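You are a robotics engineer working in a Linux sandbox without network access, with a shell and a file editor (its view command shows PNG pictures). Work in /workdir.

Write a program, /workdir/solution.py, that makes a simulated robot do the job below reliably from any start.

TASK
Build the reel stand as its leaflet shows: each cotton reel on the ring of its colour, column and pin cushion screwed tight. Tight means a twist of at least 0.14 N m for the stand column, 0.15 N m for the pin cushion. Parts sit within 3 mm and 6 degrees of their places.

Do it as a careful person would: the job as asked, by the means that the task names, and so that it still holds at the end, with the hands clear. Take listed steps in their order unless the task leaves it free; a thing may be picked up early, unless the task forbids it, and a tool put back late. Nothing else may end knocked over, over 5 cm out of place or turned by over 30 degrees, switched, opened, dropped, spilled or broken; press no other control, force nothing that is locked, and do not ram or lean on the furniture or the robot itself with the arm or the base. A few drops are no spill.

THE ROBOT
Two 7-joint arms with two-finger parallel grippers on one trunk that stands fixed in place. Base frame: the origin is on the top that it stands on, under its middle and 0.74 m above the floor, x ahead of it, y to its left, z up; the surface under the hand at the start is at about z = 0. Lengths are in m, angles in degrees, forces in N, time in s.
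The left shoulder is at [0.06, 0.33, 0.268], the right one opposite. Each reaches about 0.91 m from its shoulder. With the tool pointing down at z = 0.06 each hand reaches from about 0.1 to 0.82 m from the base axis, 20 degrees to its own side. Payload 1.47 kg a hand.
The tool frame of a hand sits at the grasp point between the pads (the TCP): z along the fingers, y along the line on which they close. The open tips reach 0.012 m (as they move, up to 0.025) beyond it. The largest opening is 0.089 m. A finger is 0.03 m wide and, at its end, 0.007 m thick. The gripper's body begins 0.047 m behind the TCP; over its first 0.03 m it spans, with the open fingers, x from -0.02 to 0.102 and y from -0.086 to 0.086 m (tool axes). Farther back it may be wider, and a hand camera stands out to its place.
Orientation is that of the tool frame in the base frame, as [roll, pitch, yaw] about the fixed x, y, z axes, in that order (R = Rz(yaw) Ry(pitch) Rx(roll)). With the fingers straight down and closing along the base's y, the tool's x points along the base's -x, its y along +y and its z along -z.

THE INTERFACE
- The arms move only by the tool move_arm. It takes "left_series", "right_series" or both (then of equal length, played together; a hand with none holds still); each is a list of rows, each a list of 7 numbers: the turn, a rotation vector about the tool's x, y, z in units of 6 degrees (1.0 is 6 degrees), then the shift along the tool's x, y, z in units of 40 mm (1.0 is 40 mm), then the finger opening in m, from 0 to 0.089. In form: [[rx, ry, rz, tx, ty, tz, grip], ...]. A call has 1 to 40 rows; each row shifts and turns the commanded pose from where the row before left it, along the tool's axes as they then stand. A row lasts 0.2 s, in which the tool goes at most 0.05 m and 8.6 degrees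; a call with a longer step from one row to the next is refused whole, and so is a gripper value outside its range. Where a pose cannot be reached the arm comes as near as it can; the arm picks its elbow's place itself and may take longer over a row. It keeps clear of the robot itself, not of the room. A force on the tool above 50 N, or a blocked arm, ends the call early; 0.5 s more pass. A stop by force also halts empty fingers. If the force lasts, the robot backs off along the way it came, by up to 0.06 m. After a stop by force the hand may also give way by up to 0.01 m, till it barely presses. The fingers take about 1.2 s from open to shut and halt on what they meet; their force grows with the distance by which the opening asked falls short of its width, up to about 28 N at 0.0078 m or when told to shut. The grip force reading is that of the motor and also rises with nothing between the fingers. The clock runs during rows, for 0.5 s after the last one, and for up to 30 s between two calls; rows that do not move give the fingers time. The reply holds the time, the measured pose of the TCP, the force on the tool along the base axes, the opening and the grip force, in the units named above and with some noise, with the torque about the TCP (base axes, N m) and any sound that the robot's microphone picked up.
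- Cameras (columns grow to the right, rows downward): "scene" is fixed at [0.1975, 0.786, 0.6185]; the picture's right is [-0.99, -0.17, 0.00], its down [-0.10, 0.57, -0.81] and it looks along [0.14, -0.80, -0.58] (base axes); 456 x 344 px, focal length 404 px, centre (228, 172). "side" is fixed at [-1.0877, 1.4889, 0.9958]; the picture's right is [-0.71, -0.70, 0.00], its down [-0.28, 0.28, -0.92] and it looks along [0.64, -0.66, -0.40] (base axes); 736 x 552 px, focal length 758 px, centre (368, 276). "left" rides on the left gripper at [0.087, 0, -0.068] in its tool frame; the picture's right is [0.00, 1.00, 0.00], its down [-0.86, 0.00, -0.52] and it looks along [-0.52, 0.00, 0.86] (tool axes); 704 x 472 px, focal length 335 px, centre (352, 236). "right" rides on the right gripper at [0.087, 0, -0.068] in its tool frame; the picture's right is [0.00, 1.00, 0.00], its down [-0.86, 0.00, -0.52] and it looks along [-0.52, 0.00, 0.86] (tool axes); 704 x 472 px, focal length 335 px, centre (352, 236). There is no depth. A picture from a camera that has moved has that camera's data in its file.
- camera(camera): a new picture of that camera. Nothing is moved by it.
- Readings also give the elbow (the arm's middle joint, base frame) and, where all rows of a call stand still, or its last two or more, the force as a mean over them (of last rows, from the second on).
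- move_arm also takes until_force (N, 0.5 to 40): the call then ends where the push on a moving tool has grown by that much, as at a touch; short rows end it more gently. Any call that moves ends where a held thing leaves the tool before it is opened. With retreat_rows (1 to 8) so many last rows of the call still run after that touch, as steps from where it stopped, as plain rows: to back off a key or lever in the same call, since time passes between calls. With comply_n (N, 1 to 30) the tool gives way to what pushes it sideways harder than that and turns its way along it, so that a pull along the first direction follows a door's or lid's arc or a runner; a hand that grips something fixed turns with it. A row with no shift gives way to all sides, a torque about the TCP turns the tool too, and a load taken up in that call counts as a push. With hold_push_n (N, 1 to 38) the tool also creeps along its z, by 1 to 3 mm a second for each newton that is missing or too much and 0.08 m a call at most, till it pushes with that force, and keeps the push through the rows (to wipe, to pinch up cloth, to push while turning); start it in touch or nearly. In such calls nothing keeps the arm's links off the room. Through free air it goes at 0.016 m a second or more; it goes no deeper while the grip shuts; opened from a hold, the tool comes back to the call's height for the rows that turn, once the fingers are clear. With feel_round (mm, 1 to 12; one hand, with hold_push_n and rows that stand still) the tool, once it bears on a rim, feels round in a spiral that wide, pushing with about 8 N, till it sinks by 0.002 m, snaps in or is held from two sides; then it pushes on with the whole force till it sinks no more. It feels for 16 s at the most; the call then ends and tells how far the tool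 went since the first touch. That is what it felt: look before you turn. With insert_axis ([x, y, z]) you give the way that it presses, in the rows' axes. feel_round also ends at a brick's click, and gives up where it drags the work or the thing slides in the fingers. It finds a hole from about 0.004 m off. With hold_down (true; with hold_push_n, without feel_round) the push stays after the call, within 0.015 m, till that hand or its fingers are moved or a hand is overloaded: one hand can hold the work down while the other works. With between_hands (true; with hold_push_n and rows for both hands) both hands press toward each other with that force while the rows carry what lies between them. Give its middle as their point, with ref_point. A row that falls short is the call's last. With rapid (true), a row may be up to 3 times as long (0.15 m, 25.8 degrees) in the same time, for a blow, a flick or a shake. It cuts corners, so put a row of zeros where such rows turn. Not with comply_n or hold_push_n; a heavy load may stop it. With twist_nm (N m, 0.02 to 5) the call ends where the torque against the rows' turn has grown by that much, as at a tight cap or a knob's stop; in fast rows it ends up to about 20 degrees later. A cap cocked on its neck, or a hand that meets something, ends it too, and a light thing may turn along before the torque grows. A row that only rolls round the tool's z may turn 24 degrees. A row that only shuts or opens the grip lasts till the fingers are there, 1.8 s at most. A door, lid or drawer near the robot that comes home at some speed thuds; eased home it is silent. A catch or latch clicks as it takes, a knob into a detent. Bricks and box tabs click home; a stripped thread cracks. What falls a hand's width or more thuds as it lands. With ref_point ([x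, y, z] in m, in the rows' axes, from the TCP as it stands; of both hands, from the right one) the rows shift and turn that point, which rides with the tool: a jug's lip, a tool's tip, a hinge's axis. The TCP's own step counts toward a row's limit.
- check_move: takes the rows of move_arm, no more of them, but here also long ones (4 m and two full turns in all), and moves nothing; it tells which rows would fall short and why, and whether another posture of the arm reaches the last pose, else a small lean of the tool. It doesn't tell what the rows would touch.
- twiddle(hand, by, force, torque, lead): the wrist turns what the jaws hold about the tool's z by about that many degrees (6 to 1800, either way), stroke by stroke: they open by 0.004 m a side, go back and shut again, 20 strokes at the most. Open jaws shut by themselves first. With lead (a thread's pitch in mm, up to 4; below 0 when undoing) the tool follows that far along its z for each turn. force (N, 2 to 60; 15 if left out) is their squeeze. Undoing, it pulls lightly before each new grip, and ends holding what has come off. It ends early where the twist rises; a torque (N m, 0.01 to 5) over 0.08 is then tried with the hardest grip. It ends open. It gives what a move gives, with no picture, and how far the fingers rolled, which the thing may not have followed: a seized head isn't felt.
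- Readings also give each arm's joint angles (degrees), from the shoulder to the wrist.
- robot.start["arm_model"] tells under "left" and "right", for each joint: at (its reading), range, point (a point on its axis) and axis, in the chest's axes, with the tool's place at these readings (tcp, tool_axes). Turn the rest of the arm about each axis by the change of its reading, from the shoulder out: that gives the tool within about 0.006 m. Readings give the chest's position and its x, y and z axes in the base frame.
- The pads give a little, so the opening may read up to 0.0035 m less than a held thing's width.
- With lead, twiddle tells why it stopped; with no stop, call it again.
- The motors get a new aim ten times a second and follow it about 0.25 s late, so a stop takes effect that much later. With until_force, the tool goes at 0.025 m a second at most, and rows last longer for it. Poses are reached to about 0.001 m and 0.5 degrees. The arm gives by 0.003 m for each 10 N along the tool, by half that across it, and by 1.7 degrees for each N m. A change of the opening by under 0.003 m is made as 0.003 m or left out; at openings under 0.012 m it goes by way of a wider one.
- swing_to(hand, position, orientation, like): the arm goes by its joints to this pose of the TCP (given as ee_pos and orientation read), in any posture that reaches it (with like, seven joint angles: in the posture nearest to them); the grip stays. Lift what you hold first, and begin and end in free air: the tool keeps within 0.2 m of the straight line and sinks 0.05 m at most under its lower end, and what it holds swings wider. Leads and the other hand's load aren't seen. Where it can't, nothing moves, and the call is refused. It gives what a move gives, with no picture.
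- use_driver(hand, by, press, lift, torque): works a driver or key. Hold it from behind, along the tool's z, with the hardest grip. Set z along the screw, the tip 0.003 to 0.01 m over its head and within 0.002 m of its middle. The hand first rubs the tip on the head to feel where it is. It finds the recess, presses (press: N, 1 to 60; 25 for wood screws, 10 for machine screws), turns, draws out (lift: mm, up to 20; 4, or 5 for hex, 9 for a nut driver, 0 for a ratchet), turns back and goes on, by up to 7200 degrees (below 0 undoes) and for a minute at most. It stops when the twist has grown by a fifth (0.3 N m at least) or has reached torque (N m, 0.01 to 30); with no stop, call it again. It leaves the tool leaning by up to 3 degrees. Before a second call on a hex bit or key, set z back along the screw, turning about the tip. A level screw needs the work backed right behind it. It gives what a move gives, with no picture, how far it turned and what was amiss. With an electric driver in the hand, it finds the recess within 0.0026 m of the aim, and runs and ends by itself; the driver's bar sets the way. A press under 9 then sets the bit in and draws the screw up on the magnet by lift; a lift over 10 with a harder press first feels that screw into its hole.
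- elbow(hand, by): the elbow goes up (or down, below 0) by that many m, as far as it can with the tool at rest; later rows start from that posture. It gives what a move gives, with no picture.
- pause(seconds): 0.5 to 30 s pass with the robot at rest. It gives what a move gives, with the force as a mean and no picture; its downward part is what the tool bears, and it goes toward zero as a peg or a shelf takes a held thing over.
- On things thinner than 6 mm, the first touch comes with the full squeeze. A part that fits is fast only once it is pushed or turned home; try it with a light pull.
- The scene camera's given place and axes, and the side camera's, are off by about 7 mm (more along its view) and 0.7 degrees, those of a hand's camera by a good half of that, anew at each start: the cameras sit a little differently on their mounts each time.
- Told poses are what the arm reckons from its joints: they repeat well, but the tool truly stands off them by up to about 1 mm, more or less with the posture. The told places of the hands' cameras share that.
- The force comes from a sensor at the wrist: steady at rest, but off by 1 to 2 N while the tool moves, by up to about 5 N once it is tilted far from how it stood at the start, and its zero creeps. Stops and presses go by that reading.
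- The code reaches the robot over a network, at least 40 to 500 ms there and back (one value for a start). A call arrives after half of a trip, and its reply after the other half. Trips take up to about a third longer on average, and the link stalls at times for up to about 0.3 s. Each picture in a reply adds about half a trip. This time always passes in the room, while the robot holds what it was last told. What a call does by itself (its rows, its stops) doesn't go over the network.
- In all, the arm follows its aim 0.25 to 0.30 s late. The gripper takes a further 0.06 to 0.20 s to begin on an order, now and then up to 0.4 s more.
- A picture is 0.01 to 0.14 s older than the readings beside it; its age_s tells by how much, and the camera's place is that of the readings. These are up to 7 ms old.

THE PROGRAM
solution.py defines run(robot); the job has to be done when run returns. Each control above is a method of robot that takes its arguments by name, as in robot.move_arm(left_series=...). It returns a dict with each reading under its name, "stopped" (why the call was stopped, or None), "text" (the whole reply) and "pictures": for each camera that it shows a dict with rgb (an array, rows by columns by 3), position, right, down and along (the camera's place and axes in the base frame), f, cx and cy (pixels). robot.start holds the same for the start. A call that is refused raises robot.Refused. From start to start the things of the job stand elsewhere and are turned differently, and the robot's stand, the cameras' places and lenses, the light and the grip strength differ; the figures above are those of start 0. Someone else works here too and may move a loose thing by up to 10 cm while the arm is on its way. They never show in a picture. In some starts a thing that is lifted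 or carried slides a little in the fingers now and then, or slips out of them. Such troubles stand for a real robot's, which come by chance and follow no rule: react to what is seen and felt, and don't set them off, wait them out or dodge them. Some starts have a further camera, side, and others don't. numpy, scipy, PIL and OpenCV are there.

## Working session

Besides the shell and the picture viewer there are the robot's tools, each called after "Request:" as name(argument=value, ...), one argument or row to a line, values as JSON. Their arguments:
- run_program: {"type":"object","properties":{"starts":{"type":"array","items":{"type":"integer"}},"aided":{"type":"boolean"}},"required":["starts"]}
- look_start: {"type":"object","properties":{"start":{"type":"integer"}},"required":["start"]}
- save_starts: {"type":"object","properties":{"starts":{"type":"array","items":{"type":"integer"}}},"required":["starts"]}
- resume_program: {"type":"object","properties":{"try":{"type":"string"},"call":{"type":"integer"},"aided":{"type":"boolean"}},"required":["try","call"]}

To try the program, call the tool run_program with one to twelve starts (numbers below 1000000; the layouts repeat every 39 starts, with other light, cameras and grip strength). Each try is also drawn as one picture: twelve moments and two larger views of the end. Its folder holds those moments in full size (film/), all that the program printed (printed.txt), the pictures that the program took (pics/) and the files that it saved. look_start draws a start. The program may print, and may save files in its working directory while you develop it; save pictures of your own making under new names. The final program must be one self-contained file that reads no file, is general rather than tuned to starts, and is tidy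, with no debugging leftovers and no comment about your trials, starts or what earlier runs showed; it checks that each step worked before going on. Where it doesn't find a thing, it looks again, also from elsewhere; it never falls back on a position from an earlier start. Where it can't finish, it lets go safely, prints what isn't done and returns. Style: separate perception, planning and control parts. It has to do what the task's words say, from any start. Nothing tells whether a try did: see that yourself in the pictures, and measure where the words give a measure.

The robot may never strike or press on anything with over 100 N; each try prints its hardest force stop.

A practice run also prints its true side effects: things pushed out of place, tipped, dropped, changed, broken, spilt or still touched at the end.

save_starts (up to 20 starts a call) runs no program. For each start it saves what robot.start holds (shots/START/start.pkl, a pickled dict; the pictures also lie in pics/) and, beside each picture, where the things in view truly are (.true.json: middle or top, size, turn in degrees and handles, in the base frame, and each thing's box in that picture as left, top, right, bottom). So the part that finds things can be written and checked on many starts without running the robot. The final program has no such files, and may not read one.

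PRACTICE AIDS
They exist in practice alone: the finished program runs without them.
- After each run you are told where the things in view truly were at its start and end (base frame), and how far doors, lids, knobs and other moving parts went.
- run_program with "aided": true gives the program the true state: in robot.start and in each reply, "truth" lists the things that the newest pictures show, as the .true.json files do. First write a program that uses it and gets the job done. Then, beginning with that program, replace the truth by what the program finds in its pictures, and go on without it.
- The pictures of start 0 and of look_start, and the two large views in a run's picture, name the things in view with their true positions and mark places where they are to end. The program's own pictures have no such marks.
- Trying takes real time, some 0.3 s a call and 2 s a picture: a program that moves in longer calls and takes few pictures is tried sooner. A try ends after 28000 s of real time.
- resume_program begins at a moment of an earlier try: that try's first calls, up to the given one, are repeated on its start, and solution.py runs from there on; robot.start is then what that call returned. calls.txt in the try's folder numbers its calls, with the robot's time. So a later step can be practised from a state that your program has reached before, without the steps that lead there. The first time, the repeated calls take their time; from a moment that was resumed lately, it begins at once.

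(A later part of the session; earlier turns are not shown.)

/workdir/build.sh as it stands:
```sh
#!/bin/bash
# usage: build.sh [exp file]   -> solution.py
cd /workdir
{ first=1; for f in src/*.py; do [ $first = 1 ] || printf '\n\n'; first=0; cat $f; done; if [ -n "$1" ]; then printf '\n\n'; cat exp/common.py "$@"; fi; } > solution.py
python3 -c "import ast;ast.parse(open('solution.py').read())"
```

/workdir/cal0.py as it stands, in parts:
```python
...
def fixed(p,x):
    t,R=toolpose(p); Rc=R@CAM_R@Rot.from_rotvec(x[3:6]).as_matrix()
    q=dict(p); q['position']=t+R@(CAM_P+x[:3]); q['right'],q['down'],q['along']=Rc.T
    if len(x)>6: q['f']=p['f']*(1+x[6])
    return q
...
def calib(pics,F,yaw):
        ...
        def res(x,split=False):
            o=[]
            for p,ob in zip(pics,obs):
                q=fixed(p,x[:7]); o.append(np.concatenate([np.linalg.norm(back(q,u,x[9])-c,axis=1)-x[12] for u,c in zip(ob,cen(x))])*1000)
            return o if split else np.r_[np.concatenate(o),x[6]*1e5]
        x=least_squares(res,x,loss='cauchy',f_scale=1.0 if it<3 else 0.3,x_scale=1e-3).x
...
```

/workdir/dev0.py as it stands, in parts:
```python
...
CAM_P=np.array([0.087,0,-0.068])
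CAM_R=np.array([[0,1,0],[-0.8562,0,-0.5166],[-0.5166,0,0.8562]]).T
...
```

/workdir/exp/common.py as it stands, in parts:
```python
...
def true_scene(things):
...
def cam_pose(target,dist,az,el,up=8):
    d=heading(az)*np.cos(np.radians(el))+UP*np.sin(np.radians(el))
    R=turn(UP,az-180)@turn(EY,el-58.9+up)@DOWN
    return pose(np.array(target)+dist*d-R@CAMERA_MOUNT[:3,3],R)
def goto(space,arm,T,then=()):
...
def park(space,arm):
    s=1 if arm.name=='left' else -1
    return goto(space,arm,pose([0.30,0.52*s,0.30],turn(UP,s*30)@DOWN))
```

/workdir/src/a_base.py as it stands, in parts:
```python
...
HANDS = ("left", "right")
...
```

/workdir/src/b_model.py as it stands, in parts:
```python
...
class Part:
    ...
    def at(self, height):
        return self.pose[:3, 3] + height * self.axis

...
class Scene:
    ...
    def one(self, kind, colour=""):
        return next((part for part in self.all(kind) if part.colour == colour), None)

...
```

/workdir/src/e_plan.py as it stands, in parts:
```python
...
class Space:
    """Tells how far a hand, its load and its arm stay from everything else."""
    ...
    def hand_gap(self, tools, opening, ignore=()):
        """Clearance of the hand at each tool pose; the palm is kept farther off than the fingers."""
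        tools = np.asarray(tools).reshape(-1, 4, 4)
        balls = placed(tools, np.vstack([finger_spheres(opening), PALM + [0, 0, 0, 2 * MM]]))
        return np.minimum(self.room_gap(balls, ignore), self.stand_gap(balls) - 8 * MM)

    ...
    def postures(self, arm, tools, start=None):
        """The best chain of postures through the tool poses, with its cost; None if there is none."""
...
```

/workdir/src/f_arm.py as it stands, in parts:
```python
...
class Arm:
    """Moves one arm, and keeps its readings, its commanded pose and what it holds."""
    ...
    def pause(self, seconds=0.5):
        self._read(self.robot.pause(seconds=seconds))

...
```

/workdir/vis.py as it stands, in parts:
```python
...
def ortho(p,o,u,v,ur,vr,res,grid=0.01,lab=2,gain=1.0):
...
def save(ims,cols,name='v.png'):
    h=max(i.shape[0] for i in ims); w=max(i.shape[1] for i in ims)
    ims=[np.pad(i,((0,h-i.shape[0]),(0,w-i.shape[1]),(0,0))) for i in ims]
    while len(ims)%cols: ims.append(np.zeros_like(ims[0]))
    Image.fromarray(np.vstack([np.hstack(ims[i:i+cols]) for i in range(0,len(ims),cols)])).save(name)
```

```bash
cd /workdir; head -42 runs/006_start7/printed.txt | cut -c1-150; cat > m1.py <<'E'
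from cal0 import *
o,tr=pickle.load(open('runs/006_start7/close.pkl','rb'))
X={}
for hand in ('right','left'):
  for mode in ('tool','cam'):
    pics=[]
    for t,h,p,T in o:
        if t=='foot' and h==hand:
            p=dict(p)
            if mode=='tool':
                p['position']=T[:3,3]+T[:3,:3]@CAM_P; p['right'],p['down'],p['along']=(T[:3,:3]@CAM_R).T
            pics.append(p)
    print(hand,mode); X[hand]=calib(pics,[0.296,0.035,0.034],-89)
pickle.dump(X,open('x006.pkl','wb'))
E
python3 m1.py
```

```text
foot 180 60 settle [ 0.2 -0.1  0. ] err [-0.1814 -0.1     0.1356] cam [ 86.0978   0.819  -68.1725] [-0.1  -0.    0.08]
foot 240 75 settle [ 0.  -0.5 -0.2] err [ 0.2501  0.2534 -0.1061] cam [ 85.5992  -0.0449 -68.5914] [-0.07 -0.09  0.03]
posture differs [ 57.   4.  -1. 135.  -1.  42. 117.] [ 46.   4.  10. 135.  -2.  42. 118.]
foot 300 55 settle [0.2 0.  0.2] err [ 0.2853  0.1446 -0.1982] cam [ 86.2771  -0.9784 -68.0581] [ 0.06 -0.08 -0.05]
posture differs [ 56.   3.   0. 136.   9.  38. -71.] [ 50.   3.   6. 136.   8.  38. -70.]
foot 120 60 settle [0.1 0.  0.1] err [-0.0407  0.2476  0.0356] cam [ 86.9259   1.0777 -67.7216] [-0.09  0.04  0.07]
foot 200 88 settle [-0.3  0.3 -0.3] err [-0.0133  0.2867 -0.1945] cam [ 86.0553   0.1887 -68.4175] [-0.19 -0.03  0.06]
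footside 105 12 settle [0. 0. 0.] err [ 0.5242 -0.0052 -0.0332] cam [ 86.8809   0.351  -68.2804] [-0.02 -0.03  0.08]
no way
no way
no way
no way
cushion 180 75 settle [0.1 0.2 0.2] err [0.1593 0.2    0.1902] cam [ 85.9863   0.4839 -68.1128] [-0.14  0.03  0.01]
posture differs [ 66.   2.  -4. 152. -53.  50. -34.] [ 54.   2.   9. 152. -53.  51. -34.]
thimble 140 15 settle [0.4 0.2 0.5] err [-0.0852  0.1587  0.4354] cam [ 86.5479   1.3097 -68.0313] [-0.07 -0.02  0.07]
thimble 180 75 settle [ 0.  -0.1 -0.2] err [-0.1407  0.     -0.3098] cam [ 86.0258   0.7785 -68.307 ] [-0.15  0.05  0.04]
reel 0 15 settle [0.4 0.2 0.4] err [-0.1321 -0.3    -0.2646] cam [ 87.0888  -0.8875 -68.3548] [ 0.05 -0.02 -0.01]
reel 180 75 settle [0.4 0.1 0.2] err [0.1593 0.4    0.4902] cam [ 86.074    0.9031 -67.9769] [-0.16  0.03  0.04]
posture differs [  50.   -4.    0.  143.    7.   45. -135.] [  42.   -4.    8.  143.    7.   45. -135.]
foot 180 60 settle [0.1 0.2 0.1] err [ 0.0186 -0.6     0.2356] cam [ 85.2996  -0.2641 -67.5912] [-0.13 -0.03 -0.  ]
foot 240 75 settle [-0.1 -0.1 -0.2] err [-0.2499 -0.0466 -0.4061] cam [ 86.2387  -0.8355 -67.5806] [-0.08 -0.11  0.07]
posture differs [ 50.  -6.  -0. 146.  -2.  40. 111.] [ 42.  -6.   8. 147.   0.  40. 110.]
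foot 60 55 settle [0. 0. 0.] err [0.0853 0.2554 0.0018] cam [ 86.4755   0.8531 -67.3978] [0.07 0.06 0.02]
foot 120 60 settle [0.1 0.3 0. ] err [-0.1407  0.2476  0.3356] cam [ 85.8084   0.5041 -67.1997] [-0.07  0.04  0.08]
posture differs [107. -13.  -3. 168. -41.  59. -24.] [101. -13.   3. 168. -40.  59. -24.]
dish 200 12 settle [ 0.  -0.2  0.2] err [ 0.3499 -0.2977 -0.075 ] cam [ 85.9708  -0.7564 -66.9228] [-0.2  -0.03 -0.01]
dish 180 75 settle [-0.1 -0.4  0.3] err [ 0.0357 -0.3    -0.3283] cam [ 85.8412  -0.2818 -67.7397] [-0.12 -0.04 -0.  ]
refused it found no way there; nothing moved
no way
no way
no way
no way
no way
no way
pin 420 12 settle [-0.2  0.1 -0.2] err [ 1.0228 -0.4571  0.625 ] cam [ 86.9049   0.9949 -67.6148] [0.04 0.02 0.06]
posture differs [ -20.    3.   33.  135.    3.   63. -169.] [ -14.    3.   26.  135.    4.   63. -169.]
pin 180 75 settle [0.  0.1 0.4] err [-0.1643 -0.2    -0.1283] cam [ 85.2356  -0.4678 -67.6574] [-0.14 -0.04 -0.01]
column 70.0 85 settle [ 0.2 -0.2  0.4] err [-0.0076 -0.4693 -0.3027] cam [ 86.3982   1.0714 -67.3516] [-0.02  0.11 -0.02]
leaflet 100 5 settle [ 0.  -0.1  0. ] err [ 0.2993 -0.0875 -0.3052] cam [ 86.5353   0.9043 -66.9125] [-0.06  0.02  0.12]
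 t 190.5 p [0.3    0.0998 0.1501] err [ 0.  -0.2  0.1] F [-0.1  0.   0.7] T [ 0.02 -0.02  0.01] g 0.0888 0.0 []
[0.3, 0, 0] t 191.6 p [0.3    0.0998 0.1501] err [-0.3 -0.2  0.1] F [ 0.1 -0.1  0.8] T [0.03 0.   0.01] g 0.0888 0.1 []
 t 192.9 p [0.3    0.0998 0.1501] err [-0.3 -0.2  0.1] F [-0.2  0.   0.9] T [ 0.01 -0.04  0.  ] g 0.0888 0.0 []
right tool
[-3.47  0.47 -0.26] [ 0.06 -0.26  0.35] [ 0.       0.29622  0.03447  0.03566 -1.55965  0.05348  0.01842] [0.086, 0.11, 0.103, 0.088, 0.065]
right cam
[-2.95 -0.66  0.06] [ 0.08  0.07 -0.48] [ 0.       0.29713  0.03526  0.03511 -1.54522  0.05361  0.01846] [0.098, 0.106, 0.097, 0.083, 0.087]
left tool
[0.55 0.68 3.42] [-0.54 -0.11 -0.6 ] [ 0.       0.29584  0.03466  0.03472 -1.55229  0.051    0.01756] [0.085, 0.071, 0.071, 0.104]
left cam
[ 6.55  1.99 -5.34] [-0.45 -0.38  0.12] [ 0.       0.29706  0.03456  0.03554 -1.56622  0.05369  0.01849] [0.114, 0.082, 0.132, 0.121]
```

```bash
cd /workdir
sed -i 's/return o if split else np.r_\[np.concatenate(o),x\[6\]\*1e5\]/return o if split else np.r_[np.concatenate(o),x[6]*1e5,(x[11]-0.054)*1e6]/' cal0.py; cat > m2.py <<'E'
from cal0 import *
o,tr=pickle.load(open('runs/006_start7/close.pkl','rb'))
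O=[]
for t,h,p,T in o:
    p=dict(p); p['position']=T[:3,3]+T[:3,:3]@CAM_P; p['right'],p['down'],p['along']=(T[:3,:3]@CAM_R).T; O.append((t,h,p))
X={hand:calib([p for t,h,p in O if t=='foot' and h==hand],[0.296,0.035,0.034],-89) for hand in ('right','left')}
O=[(t,h,fixed(p,X[h][:7])) for t,h,p in O]
pickle.dump(O,open('O006.pkl','wb'))
C={'footside':[0.296,0.035,0.009],'thimble':[0.306,-0.123,0.009],'reel':[0.167,-0.204,0.009],'cushion':[0.301,0.174,0.009],'dish':[0.201,0.139,0.009],'pin':[0.368,0.241,0.013]}
ims=[]
for t,h,p in O:
    if t in('thimble','reel','dish','pin') and p['along'][2]>-0.5:
        c=np.array(C[t]); d=c-p['position']; d[2]=0; d/=np.linalg.norm(d); u=np.cross(d,[0,0,1])
        s=0.5 if t=='thimble' else 1
        ims.append(ortho(p,c,u,[0,0,1],(-0.045*s,0.045*s),(-0.01*s,0.08*s),0.00015*s,grid=0.005*s*0.4 if t=='thimble' else 0.005,lab=4 if t=='thimble' else 2,gain=1.3))
    if t=='column':
        a=np.radians(160); ims.append(ortho(p,[0.277,0.26,0.025],[np.cos(a),np.sin(a),0],[-np.sin(a),np.cos(a),0],(-0.06,0.06),(-0.06,0.06),0.0002,grid=0.005,gain=1.5))
    if t=='footside':
        c=np.array(C[t]); d=c-p['position']; d[2]=0; d/=np.linalg.norm(d); u=np.cross(d,[0,0,1])
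        ims.append(ortho(p,c,u,[0,0,1],(-0.085,0.085),(-0.03,0.06),0.00028,grid=0.005,lab=4,gain=1.5))
save(ims,3)
E
python3 m2.py
```

```text
[-3.32  0.47 -0.48] [ 0.06 -0.26  0.35] [ 0.       0.29622  0.03447  0.03566 -1.55964  0.05356  0.01845] [0.085, 0.109, 0.105, 0.088, 0.069]
[0.87 0.7  2.99] [-0.54 -0.12 -0.59] [ 0.       0.29584  0.03466  0.03471 -1.55236  0.05116  0.01762] [0.087, 0.07, 0.069, 0.102]
```

View /workdir/v.png

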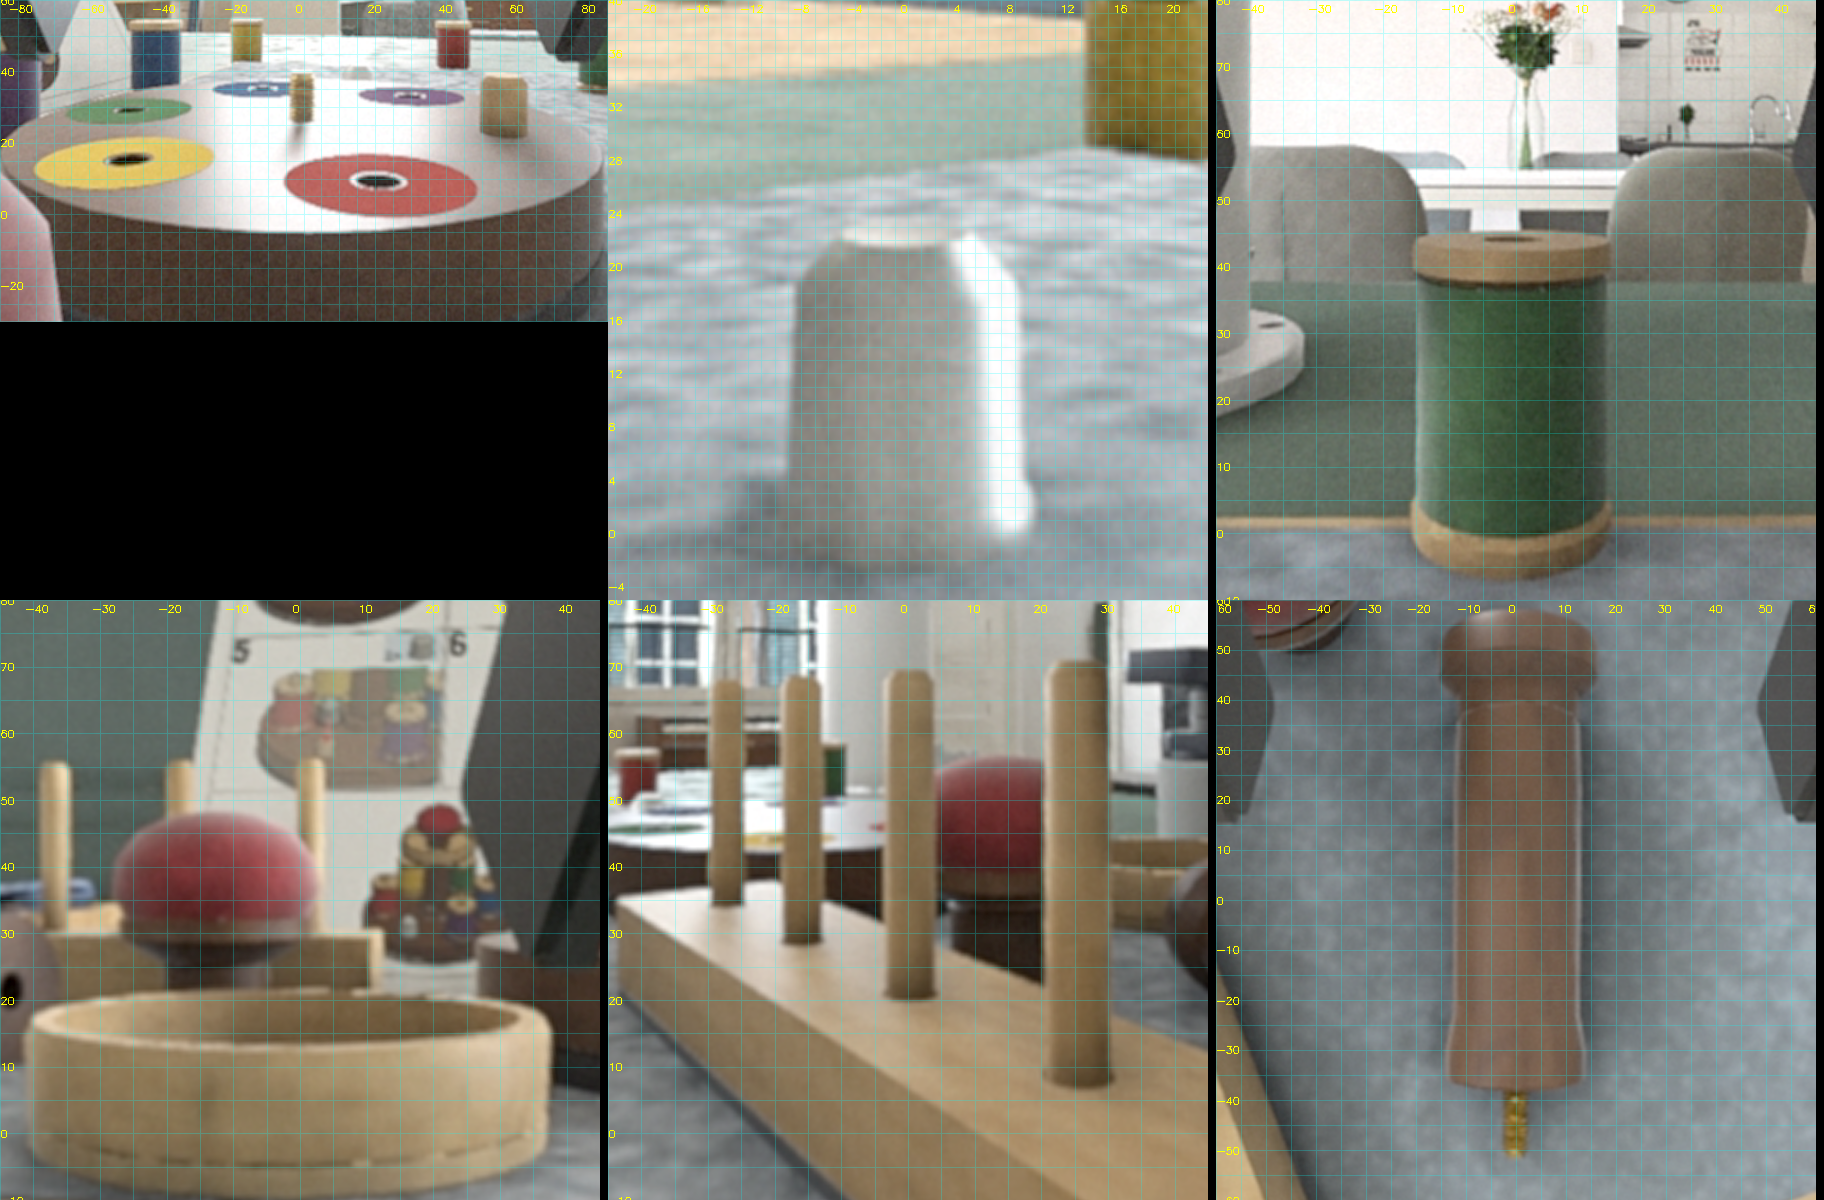

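```bash
cd /workdir; df -h . | tail -1; cat > exp/e2.py <<'E'
def run(robot):
    arms={h:Arm(robot,h) for h in HANDS}; L,R=arms['left'],arms['right']
    sc=true_scene(robot.start['truth']); sp=Space(sc,arms); out=[]
    def shot(arm,tag,T):
        if sp.hand_gap(T,arm.opening)[0]<0.015 or sp.postures(arm,[T]) is None: return False
        if not goto(sp,arm,T): return False
        arm.pause(0.5); r=robot.camera(camera=arm.name); p=dict(r['pictures'][arm.name]); p.pop('rgb')
        out.append((tag,arm.name,p,arm.pose,r['truth'])); return True
    park(sp,L)
    F=sc.one('foot').at(0.025)
    for arm,ys in ((R,(-0.04,-0.22,-0.40)),(L,(0.04,0.20,0.36))):
        for y in ys: shot(arm,'survey',cam_pose([0.33,y,0],0.37,180,70,0)) or print('miss A',y)
        for y in ys[::-1]: shot(arm,'survey',cam_pose([0.26,y,0],0.37,0,65,0)) or print('miss B',y)
        s=1 if arm is L else -1
        for az,el,d in ((60*s,60,0.19),(120*s,80,0.19),(180*s,55,0.19)): shot(arm,'foot',cam_pose(F,d,az,el,5)) or print('miss',az)
        if arm is R:
            t=sc.one('thimble'); n=0
            for az in (180,270,90,0,225,315):
                if n<2 and shot(arm,'thimble',cam_pose(t.middle,0.16,az,58,0)): n+=1
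            park(sp,R)
    pickle.dump((out,robot.start['truth']),open('survey.pkl','wb'))
E
./build.sh exp/e2.py
```

```text
/dev/vda        252G  1.8G   80G   3% /
```

Request:
run_program(
  starts=[39,42,45,54,57,76],
  aided=true,
)

```text
start 39: the program ran to its end; ended at 110 s after 68 calls; force stops 0; side effects: none; picture: runs/007_start39/film.png
truly, at the start (base frame, m): round stand foot middle [0.192, 0.036, 0.029], turned -122.0 degrees; reel pin middle [0.428, 0.321, 0.049], turned -93.0 degrees; cotton reel middle [0.368, -0.093, 0.031], turned -12.0 degrees; reel pin middle [0.426, 0.281, 0.049], turned -93.0 degrees; cotton reel middle [0.199, -0.108, 0.031], turned 37.0 degrees; reel pin middle [0.424, 0.241, 0.049], turned -93.0 degrees; cotton reel middle [0.309, -0.234, 0.031], turned -6.0 degrees; reel pin middle [0.422, 0.201, 0.049], turned -93.0 degrees; cotton reel middle [0.439, 0.019, 0.031], turned -86.0 degrees; reel pin middle [0.42, 0.161, 0.049], turned -93.0 degrees; cotton reel middle [0.385, -0.35, 0.022], turned -121.0 degrees; steel thimble middle [0.285, -0.186, 0.02], turned 13.0 degrees; button dish middle [0.204, 0.234, 0.018], turned 98.0 degrees; stand column middle [0.337, 0.333, 0.025], turned -139.0 degrees; pin cushion middle [0.388, -0.26, 0.038], turned 167.0 degrees; pin block middle [0.424, 0.241, 0.021], turned -93.0 degrees
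truly, at the end (base frame, m): round stand foot middle [0.192, 0.036, 0.029], turned -122.0 degrees; reel pin middle [0.428, 0.321, 0.049], turned -93.0 degrees; cotton reel middle [0.368, -0.093, 0.031], turned -12.0 degrees; reel pin middle [0.426, 0.281, 0.049], turned -93.0 degrees; cotton reel middle [0.199, -0.108, 0.031], turned 37.0 degrees; reel pin middle [0.424, 0.241, 0.049], turned -93.0 degrees; cotton reel middle [0.309, -0.234, 0.031], turned -6.0 degrees; reel pin middle [0.422, 0.201, 0.049], turned -93.0 degrees; cotton reel middle [0.439, 0.019, 0.031], turned -86.0 degrees; reel pin middle [0.42, 0.161, 0.049], turned -93.0 degrees; cotton reel middle [0.385, -0.35, 0.022], turned -121.0 degrees; steel thimble middle [0.285, -0.186, 0.02], turned 13.0 degrees; button dish middle [0.204, 0.234, 0.018], turned 98.0 degrees; stand column middle [0.337, 0.333, 0.025], turned -139.0 degrees; pin cushion middle [0.388, -0.26, 0.038], turned 167.0 degrees; reel stand board middle [0.339, 0.04, 0.005], turned -93.0 degrees
posture differs [ 71.  -5.  -0. 141.  -6.  48. 135.] [ 65.  -5.   5. 141.  -6.  48. 134.]

start 42: the program ran to its end; ended at 122 s after 65 calls; force stops 0; side effects: none; picture: runs/007_start42/film.png
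truly, at the start (base frame, m): round stand foot middle [0.339, -0.075, 0.03], turned -90.0 degrees; reel pin middle [0.412, 0.211, 0.049], turned -90.0 degrees; cotton reel middle [0.358, -0.209, 0.031], turned -108.0 degrees; reel pin middle [0.412, 0.171, 0.049], turned -90.0 degrees; cotton reel middle [0.268, 0.093, 0.031], turned -61.0 degrees; reel pin middle [0.413, 0.131, 0.049], turned -90.0 degrees; cotton reel middle [0.374, -0.377, 0.031], turned -158.0 degrees; reel pin middle [0.413, 0.091, 0.049], turned -90.0 degrees; cotton reel middle [0.254, -0.338, 0.031], turned -28.0 degrees; reel pin middle [0.413, 0.051, 0.049], turned -90.0 degrees; cotton reel middle [0.268, -0.426, 0.014], turned 5.0 degrees; steel thimble middle [0.467, -0.16, 0.02], turned 119.0 degrees; button dish middle [0.194, 0.229, 0.018], turned -84.0 degrees; stand column middle [0.464, 0.046, 0.025], turned -164.0 degrees; pin cushion middle [0.097, -0.144, 0.028], turned -98.0 degrees; pin block middle [0.413, 0.131, 0.021], turned -90.0 degrees
truly, at the end (base frame, m): round stand foot middle [0.339, -0.075, 0.03], turned -90.0 degrees; reel pin middle [0.412, 0.211, 0.049], turned -90.0 degrees; cotton reel middle [0.358, -0.209, 0.031], turned -108.0 degrees; reel pin middle [0.412, 0.171, 0.049], turned -90.0 degrees; cotton reel middle [0.268, 0.093, 0.031], turned -61.0 degrees; reel pin middle [0.413, 0.131, 0.049], turned -90.0 degrees; cotton reel middle [0.374, -0.377, 0.031], turned -158.0 degrees; reel pin middle [0.413, 0.091, 0.049], turned -90.0 degrees; cotton reel middle [0.254, -0.338, 0.031], turned -28.0 degrees; reel pin middle [0.413, 0.051, 0.049], turned -90.0 degrees; cotton reel middle [0.268, -0.426, 0.014], turned 5.0 degrees; steel thimble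 middle [0.467, -0.16, 0.02], turned 119.0 degrees; button dish middle [0.194, 0.229, 0.018], turned -84.0 degrees; stand column middle [0.464, 0.046, 0.025], turned -164.0 degrees; pin cushion middle [0.097, -0.144, 0.028], turned -98.0 degrees; reel stand board middle [0.339, -0.075, 0.005], turned -90.0 degrees

start 45: the program ran to its end; ended at 107 s after 67 calls; force stops 0; side effects: none; picture: runs/007_start45/film.png
truly, at the start (base frame, m): round stand foot middle [0.335, -0.018, 0.03], turned -88.0 degrees; reel pin middle [0.402, 0.269, 0.049], turned -88.0 degrees; cotton reel middle [0.169, -0.078, 0.014], turned -91.0 degrees; reel pin middle [0.403, 0.229, 0.049], turned -88.0 degrees; cotton reel middle [0.328, -0.18, 0.031], turned 103.0 degrees; reel pin middle [0.404, 0.189, 0.049], turned -88.0 degrees; cotton reel middle [0.266, -0.378, 0.022], turned 101.0 degrees; reel pin middle [0.406, 0.149, 0.049], turned -88.0 degrees; cotton reel middle [0.265, -0.138, 0.031], turned -15.0 degrees; reel pin middle [0.407, 0.109, 0.049], turned -88.0 degrees; cotton reel middle [0.497, 0.058, 0.023], turned -143.0 degrees; steel thimble middle [0.172, -0.148, 0.011], turned 75.0 degrees; button dish middle [0.189, 0.285, 0.019], turned 167.0 degrees; stand column middle [0.46, 0.344, 0.016], turned 31.0 degrees; pin cushion middle [0.186, -0.328, 0.029], turned -112.0 degrees; pin block middle [0.404, 0.189, 0.021], turned -88.0 degrees
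truly, at the end (base frame, m): round stand foot middle [0.335, -0.018, 0.03], turned -88.0 degrees; reel pin middle [0.402, 0.269, 0.049], turned -88.0 degrees; cotton reel middle [0.169, -0.078, 0.014], turned -91.0 degrees; reel pin middle [0.403, 0.229, 0.049], turned -88.0 degrees; cotton reel middle [0.328, -0.18, 0.031], turned 103.0 degrees; reel pin middle [0.404, 0.189, 0.049], turned -88.0 degrees; cotton reel middle [0.266, -0.378, 0.022], turned 101.0 degrees; reel pin middle [0.406, 0.149, 0.049], turned -88.0 degrees; cotton reel middle [0.265, -0.138, 0.031], turned -15.0 degrees; reel pin middle [0.407, 0.109, 0.049], turned -88.0 degrees; cotton reel middle [0.497, 0.058, 0.023], turned -143.0 degrees; steel thimble middle [0.172, -0.148, 0.011], turned 75.0 degrees; button dish middle [0.189, 0.285, 0.019], turned 167.0 degrees; stand column middle [0.46, 0.344, 0.016], turned 31.0 degrees; pin cushion middle [0.186, -0.328, 0.029], turned -112.0 degrees; reel stand board middle [0.335, -0.018, 0.005], turned -88.0 degrees
posture differs [ 49.  -1.  -0. 136.  -8.  47. 115.] [ 44.  -1.   5. 137.  -8.  46. 115.]
posture differs [  51.   -3.   -0.  140.    1.   44. -130.] [  57.   -3.   -6.  140.    1.   44. -130.]
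refused it found no way there; nothing moved
posture differs [ 53.   4.  -1. 130.  -8.  48. 117.] [ 47.   4.   5. 130.  -8.  48. 118.]
posture differs [  53.    2.    0.  134.    1.   45. -127.] [  60.    2.   -6.  134.    1.   45. -127.]

start 54: the program ran to its end; ended at 101 s after 58 calls; force stops 0; side effects: none; picture: runs/007_start54/film.png
truly, at the start (base frame, m): round stand foot middle [0.342, -0.068, 0.03], turned -90.0 degrees; reel pin middle [0.414, 0.217, 0.049], turned -90.0 degrees; cotton reel middle [0.421, -0.386, 0.031], turned -23.0 degrees; reel pin middle [0.415, 0.177, 0.049], turned -90.0 degrees; cotton reel middle [0.458, -0.118, 0.031], turned 35.0 degrees; reel pin middle [0.415, 0.137, 0.049], turned -90.0 degrees; cotton reel middle [0.481, -0.211, 0.031], turned -97.0 degrees; reel pin middle [0.415, 0.097, 0.049], turned -90.0 degrees; cotton reel middle [0.508, -0.352, 0.014], turned -105.0 degrees; reel pin middle [0.416, 0.057, 0.049], turned -90.0 degrees; cotton reel middle [0.352, -0.369, 0.031], turned 52.0 degrees; steel thimble middle [0.364, -0.421, 0.011], turned -115.0 degrees; button dish middle [0.184, -0.157, 0.016], turned 91.0 degrees; stand column middle [0.116, 0.047, 0.016], turned 37.0 degrees; pin cushion middle [0.167, -0.376, 0.023], turned 131.0 degrees; pin block middle [0.415, 0.137, 0.021], turned -90.0 degrees
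truly, at the end (base frame, m): round stand foot middle [0.342, -0.068, 0.03], turned -90.0 degrees; reel pin middle [0.414, 0.217, 0.049], turned -90.0 degrees; cotton reel middle [0.421, -0.386, 0.031], turned -23.0 degrees; reel pin middle [0.415, 0.177, 0.049], turned -90.0 degrees; cotton reel middle [0.458, -0.118, 0.031], turned 35.0 degrees; reel pin middle [0.415, 0.137, 0.049], turned -90.0 degrees; cotton reel middle [0.481, -0.211, 0.031], turned -97.0 degrees; reel pin middle [0.415, 0.097, 0.049], turned -90.0 degrees; cotton reel middle [0.508, -0.352, 0.014], turned -105.0 degrees; reel pin middle [0.416, 0.057, 0.049], turned -90.0 degrees; cotton reel middle [0.352, -0.369, 0.031], turned 52.0 degrees; steel thimble middle [0.364, -0.421, 0.011], turned -115.0 degrees; button dish middle [0.184, -0.157, 0.016], turned 91.0 degrees; stand column middle [0.116, 0.047, 0.016], turned 37.0 degrees; pin cushion middle [0.167, -0.376, 0.023], turned 131.0 degrees; reel stand board middle [0.342, -0.068, 0.005], turned -90.0 degrees
posture differs [ 39.  -6.   4. 143.  -8.  45. 109.] [ 33.  -6.  10. 143.  -7.  46. 108.]

start 57: the program ran to its end; ended at 109 s after 65 calls; force stops 0; side effects: none; picture: runs/007_start57/film.png
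truly, at the start (base frame, m): round stand foot middle [0.324, 0.042, 0.03], turned -86.0 degrees; reel pin middle [0.38, 0.332, 0.049], turned -86.0 degrees; cotton reel middle [0.242, 0.21, 0.031], turned -56.0 degrees; reel pin middle [0.382, 0.292, 0.049], turned -86.0 degrees; cotton reel middle [0.162, -0.246, 0.014], turned 101.0 degrees; reel pin middle [0.385, 0.252, 0.049], turned -86.0 degrees; cotton reel middle [0.323, -0.227, 0.031], turned 42.0 degrees; reel pin middle [0.388, 0.212, 0.049], turned -86.0 degrees; cotton reel middle [0.425, -0.304, 0.014], turned 8.0 degrees; reel pin middle [0.39, 0.172, 0.049], turned -86.0 degrees; cotton reel middle [0.465, -0.217, 0.031], turned -28.0 degrees; steel thimble middle [0.165, -0.151, 0.011], turned 30.0 degrees; button dish middle [0.18, -0.01, 0.017], turned 60.0 degrees; stand column middle [0.325, 0.172, 0.025], turned -143.0 degrees; pin cushion middle [0.44, -0.136, 0.038], turned -37.0 degrees; reel stand leaflet middle [0.621, -0.075, 0.133], turned -91.0 degrees
truly, at the end (base frame, m): round stand foot middle [0.324, 0.042, 0.03], turned -86.0 degrees; reel pin middle [0.38, 0.332, 0.049], turned -86.0 degrees; cotton reel middle [0.242, 0.21, 0.031], turned -56.0 degrees; reel pin middle [0.382, 0.292, 0.049], turned -86.0 degrees; cotton reel middle [0.162, -0.246, 0.014], turned 101.0 degrees; reel pin middle [0.385, 0.252, 0.049], turned -86.0 degrees; cotton reel middle [0.323, -0.227, 0.031], turned 42.0 degrees; reel pin middle [0.388, 0.212, 0.049], turned -86.0 degrees; cotton reel middle [0.425, -0.304, 0.014], turned 8.0 degrees; reel pin middle [0.39, 0.172, 0.049], turned -86.0 degrees; cotton reel middle [0.465, -0.217, 0.031], turned -28.0 degrees; steel thimble middle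 [0.165, -0.151, 0.011], turned 30.0 degrees; button dish middle [0.18, -0.01, 0.017], turned 60.0 degrees; stand column middle [0.325, 0.172, 0.025], turned -143.0 degrees; pin cushion middle [0.44, -0.136, 0.038], turned -37.0 degrees; reel stand board middle [0.324, 0.042, 0.005], turned -86.0 degrees
posture differs [ 57.   6.  -2. 128.  -7.  49. 120.] [ 51.   6.   4. 128.  -8.  49. 120.]
refused it found no way there; nothing moved

start 76: the program ran to its end; ended at 110 s after 60 calls; force stops 0; side effects: none; picture: runs/007_start76/film.png
truly, at the start (base frame, m): round stand foot middle [0.251, -0.013, 0.03], turned 49.0 degrees; reel pin middle [0.387, 0.287, 0.049], turned -88.0 degrees; cotton reel middle [0.493, -0.374, 0.022], turned 25.0 degrees; reel pin middle [0.389, 0.247, 0.049], turned -88.0 degrees; cotton reel middle [0.421, -0.213, 0.031], turned -57.0 degrees; reel pin middle [0.39, 0.207, 0.049], turned -88.0 degrees; cotton reel middle [0.317, -0.152, 0.031], turned -171.0 degrees; reel pin middle [0.392, 0.167, 0.049], turned -88.0 degrees; cotton reel middle [0.216, -0.374, 0.022], turned -93.0 degrees; reel pin middle [0.393, 0.127, 0.049], turned -88.0 degrees; cotton reel middle [0.321, -0.365, 0.022], turned 23.0 degrees; steel thimble middle [0.132, -0.163, 0.009], turned 104.0 degrees; button dish middle [0.238, 0.149, 0.019], turned 90.0 degrees; stand column middle [0.277, 0.306, 0.023], turned -47.0 degrees; pin cushion middle [0.042, -0.211, 0.023], turned 97.0 degrees; reel stand leaflet middle [0.606, -0.018, 0.133], turned -93.0 degrees
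truly, at the end (base frame, m): round stand foot middle [0.251, -0.013, 0.03], turned 49.0 degrees; reel pin middle [0.387, 0.287, 0.049], turned -88.0 degrees; cotton reel middle [0.493, -0.374, 0.022], turned 25.0 degrees; reel pin middle [0.389, 0.247, 0.049], turned -88.0 degrees; cotton reel middle [0.421, -0.213, 0.031], turned -57.0 degrees; reel pin middle [0.39, 0.207, 0.049], turned -88.0 degrees; cotton reel middle [0.317, -0.152, 0.031], turned -171.0 degrees; reel pin middle [0.392, 0.167, 0.049], turned -88.0 degrees; cotton reel middle [0.216, -0.374, 0.022], turned -93.0 degrees; reel pin middle [0.393, 0.127, 0.049], turned -88.0 degrees; cotton reel middle [0.321, -0.365, 0.022], turned 23.0 degrees; steel thimble middle [0.132, -0.163, 0.009], turned 104.0 degrees; button dish middle [0.238, 0.149, 0.019], turned 90.0 degrees; stand column middle [0.277, 0.306, 0.023], turned -47.0 degrees; pin cushion middle [0.042, -0.211, 0.023], turned 97.0 degrees; reel stand board middle [0.323, -0.001, 0.005], turned -88.0 degrees
no way
posture differs [ 61.  -5.  -0. 141.  -7.  48. 126.] [ 56.  -5.   5. 140.  -6.  48. 125.]
```

```bash
cd /workdir
cat > data.py <<'E'
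import pickle,glob,re,numpy as np
from PIL import Image
def load(d):
    out,tr=pickle.load(open(d+'/survey.pkl','rb'))
    fs=[f for f in sorted(glob.glob(d+'/pics/*.png'),key=lambda f:int(f.split('/')[-1].split('_')[0])) if not f.split('/')[-1].startswith('000')]
    assert len(fs)==len(out),(len(fs),len(out))
    res=[]
    for f,(tag,h,p,T,t) in zip(fs,out):
        p=dict(p); p['rgb']=np.array(Image.open(f).convert('RGB')); res.append((tag,h,p,T,t))
    return res,tr
E
python3 -c "
from data import *; from vis import save; import cv2
v,tr=load('runs/007_start45')
save([cv2.resize(p['rgb'],None,fx=0.65,fy=0.65,interpolation=cv2.INTER_AREA) for tag,h,p,T,t in v],4)
"
```

```text
(no output)
```

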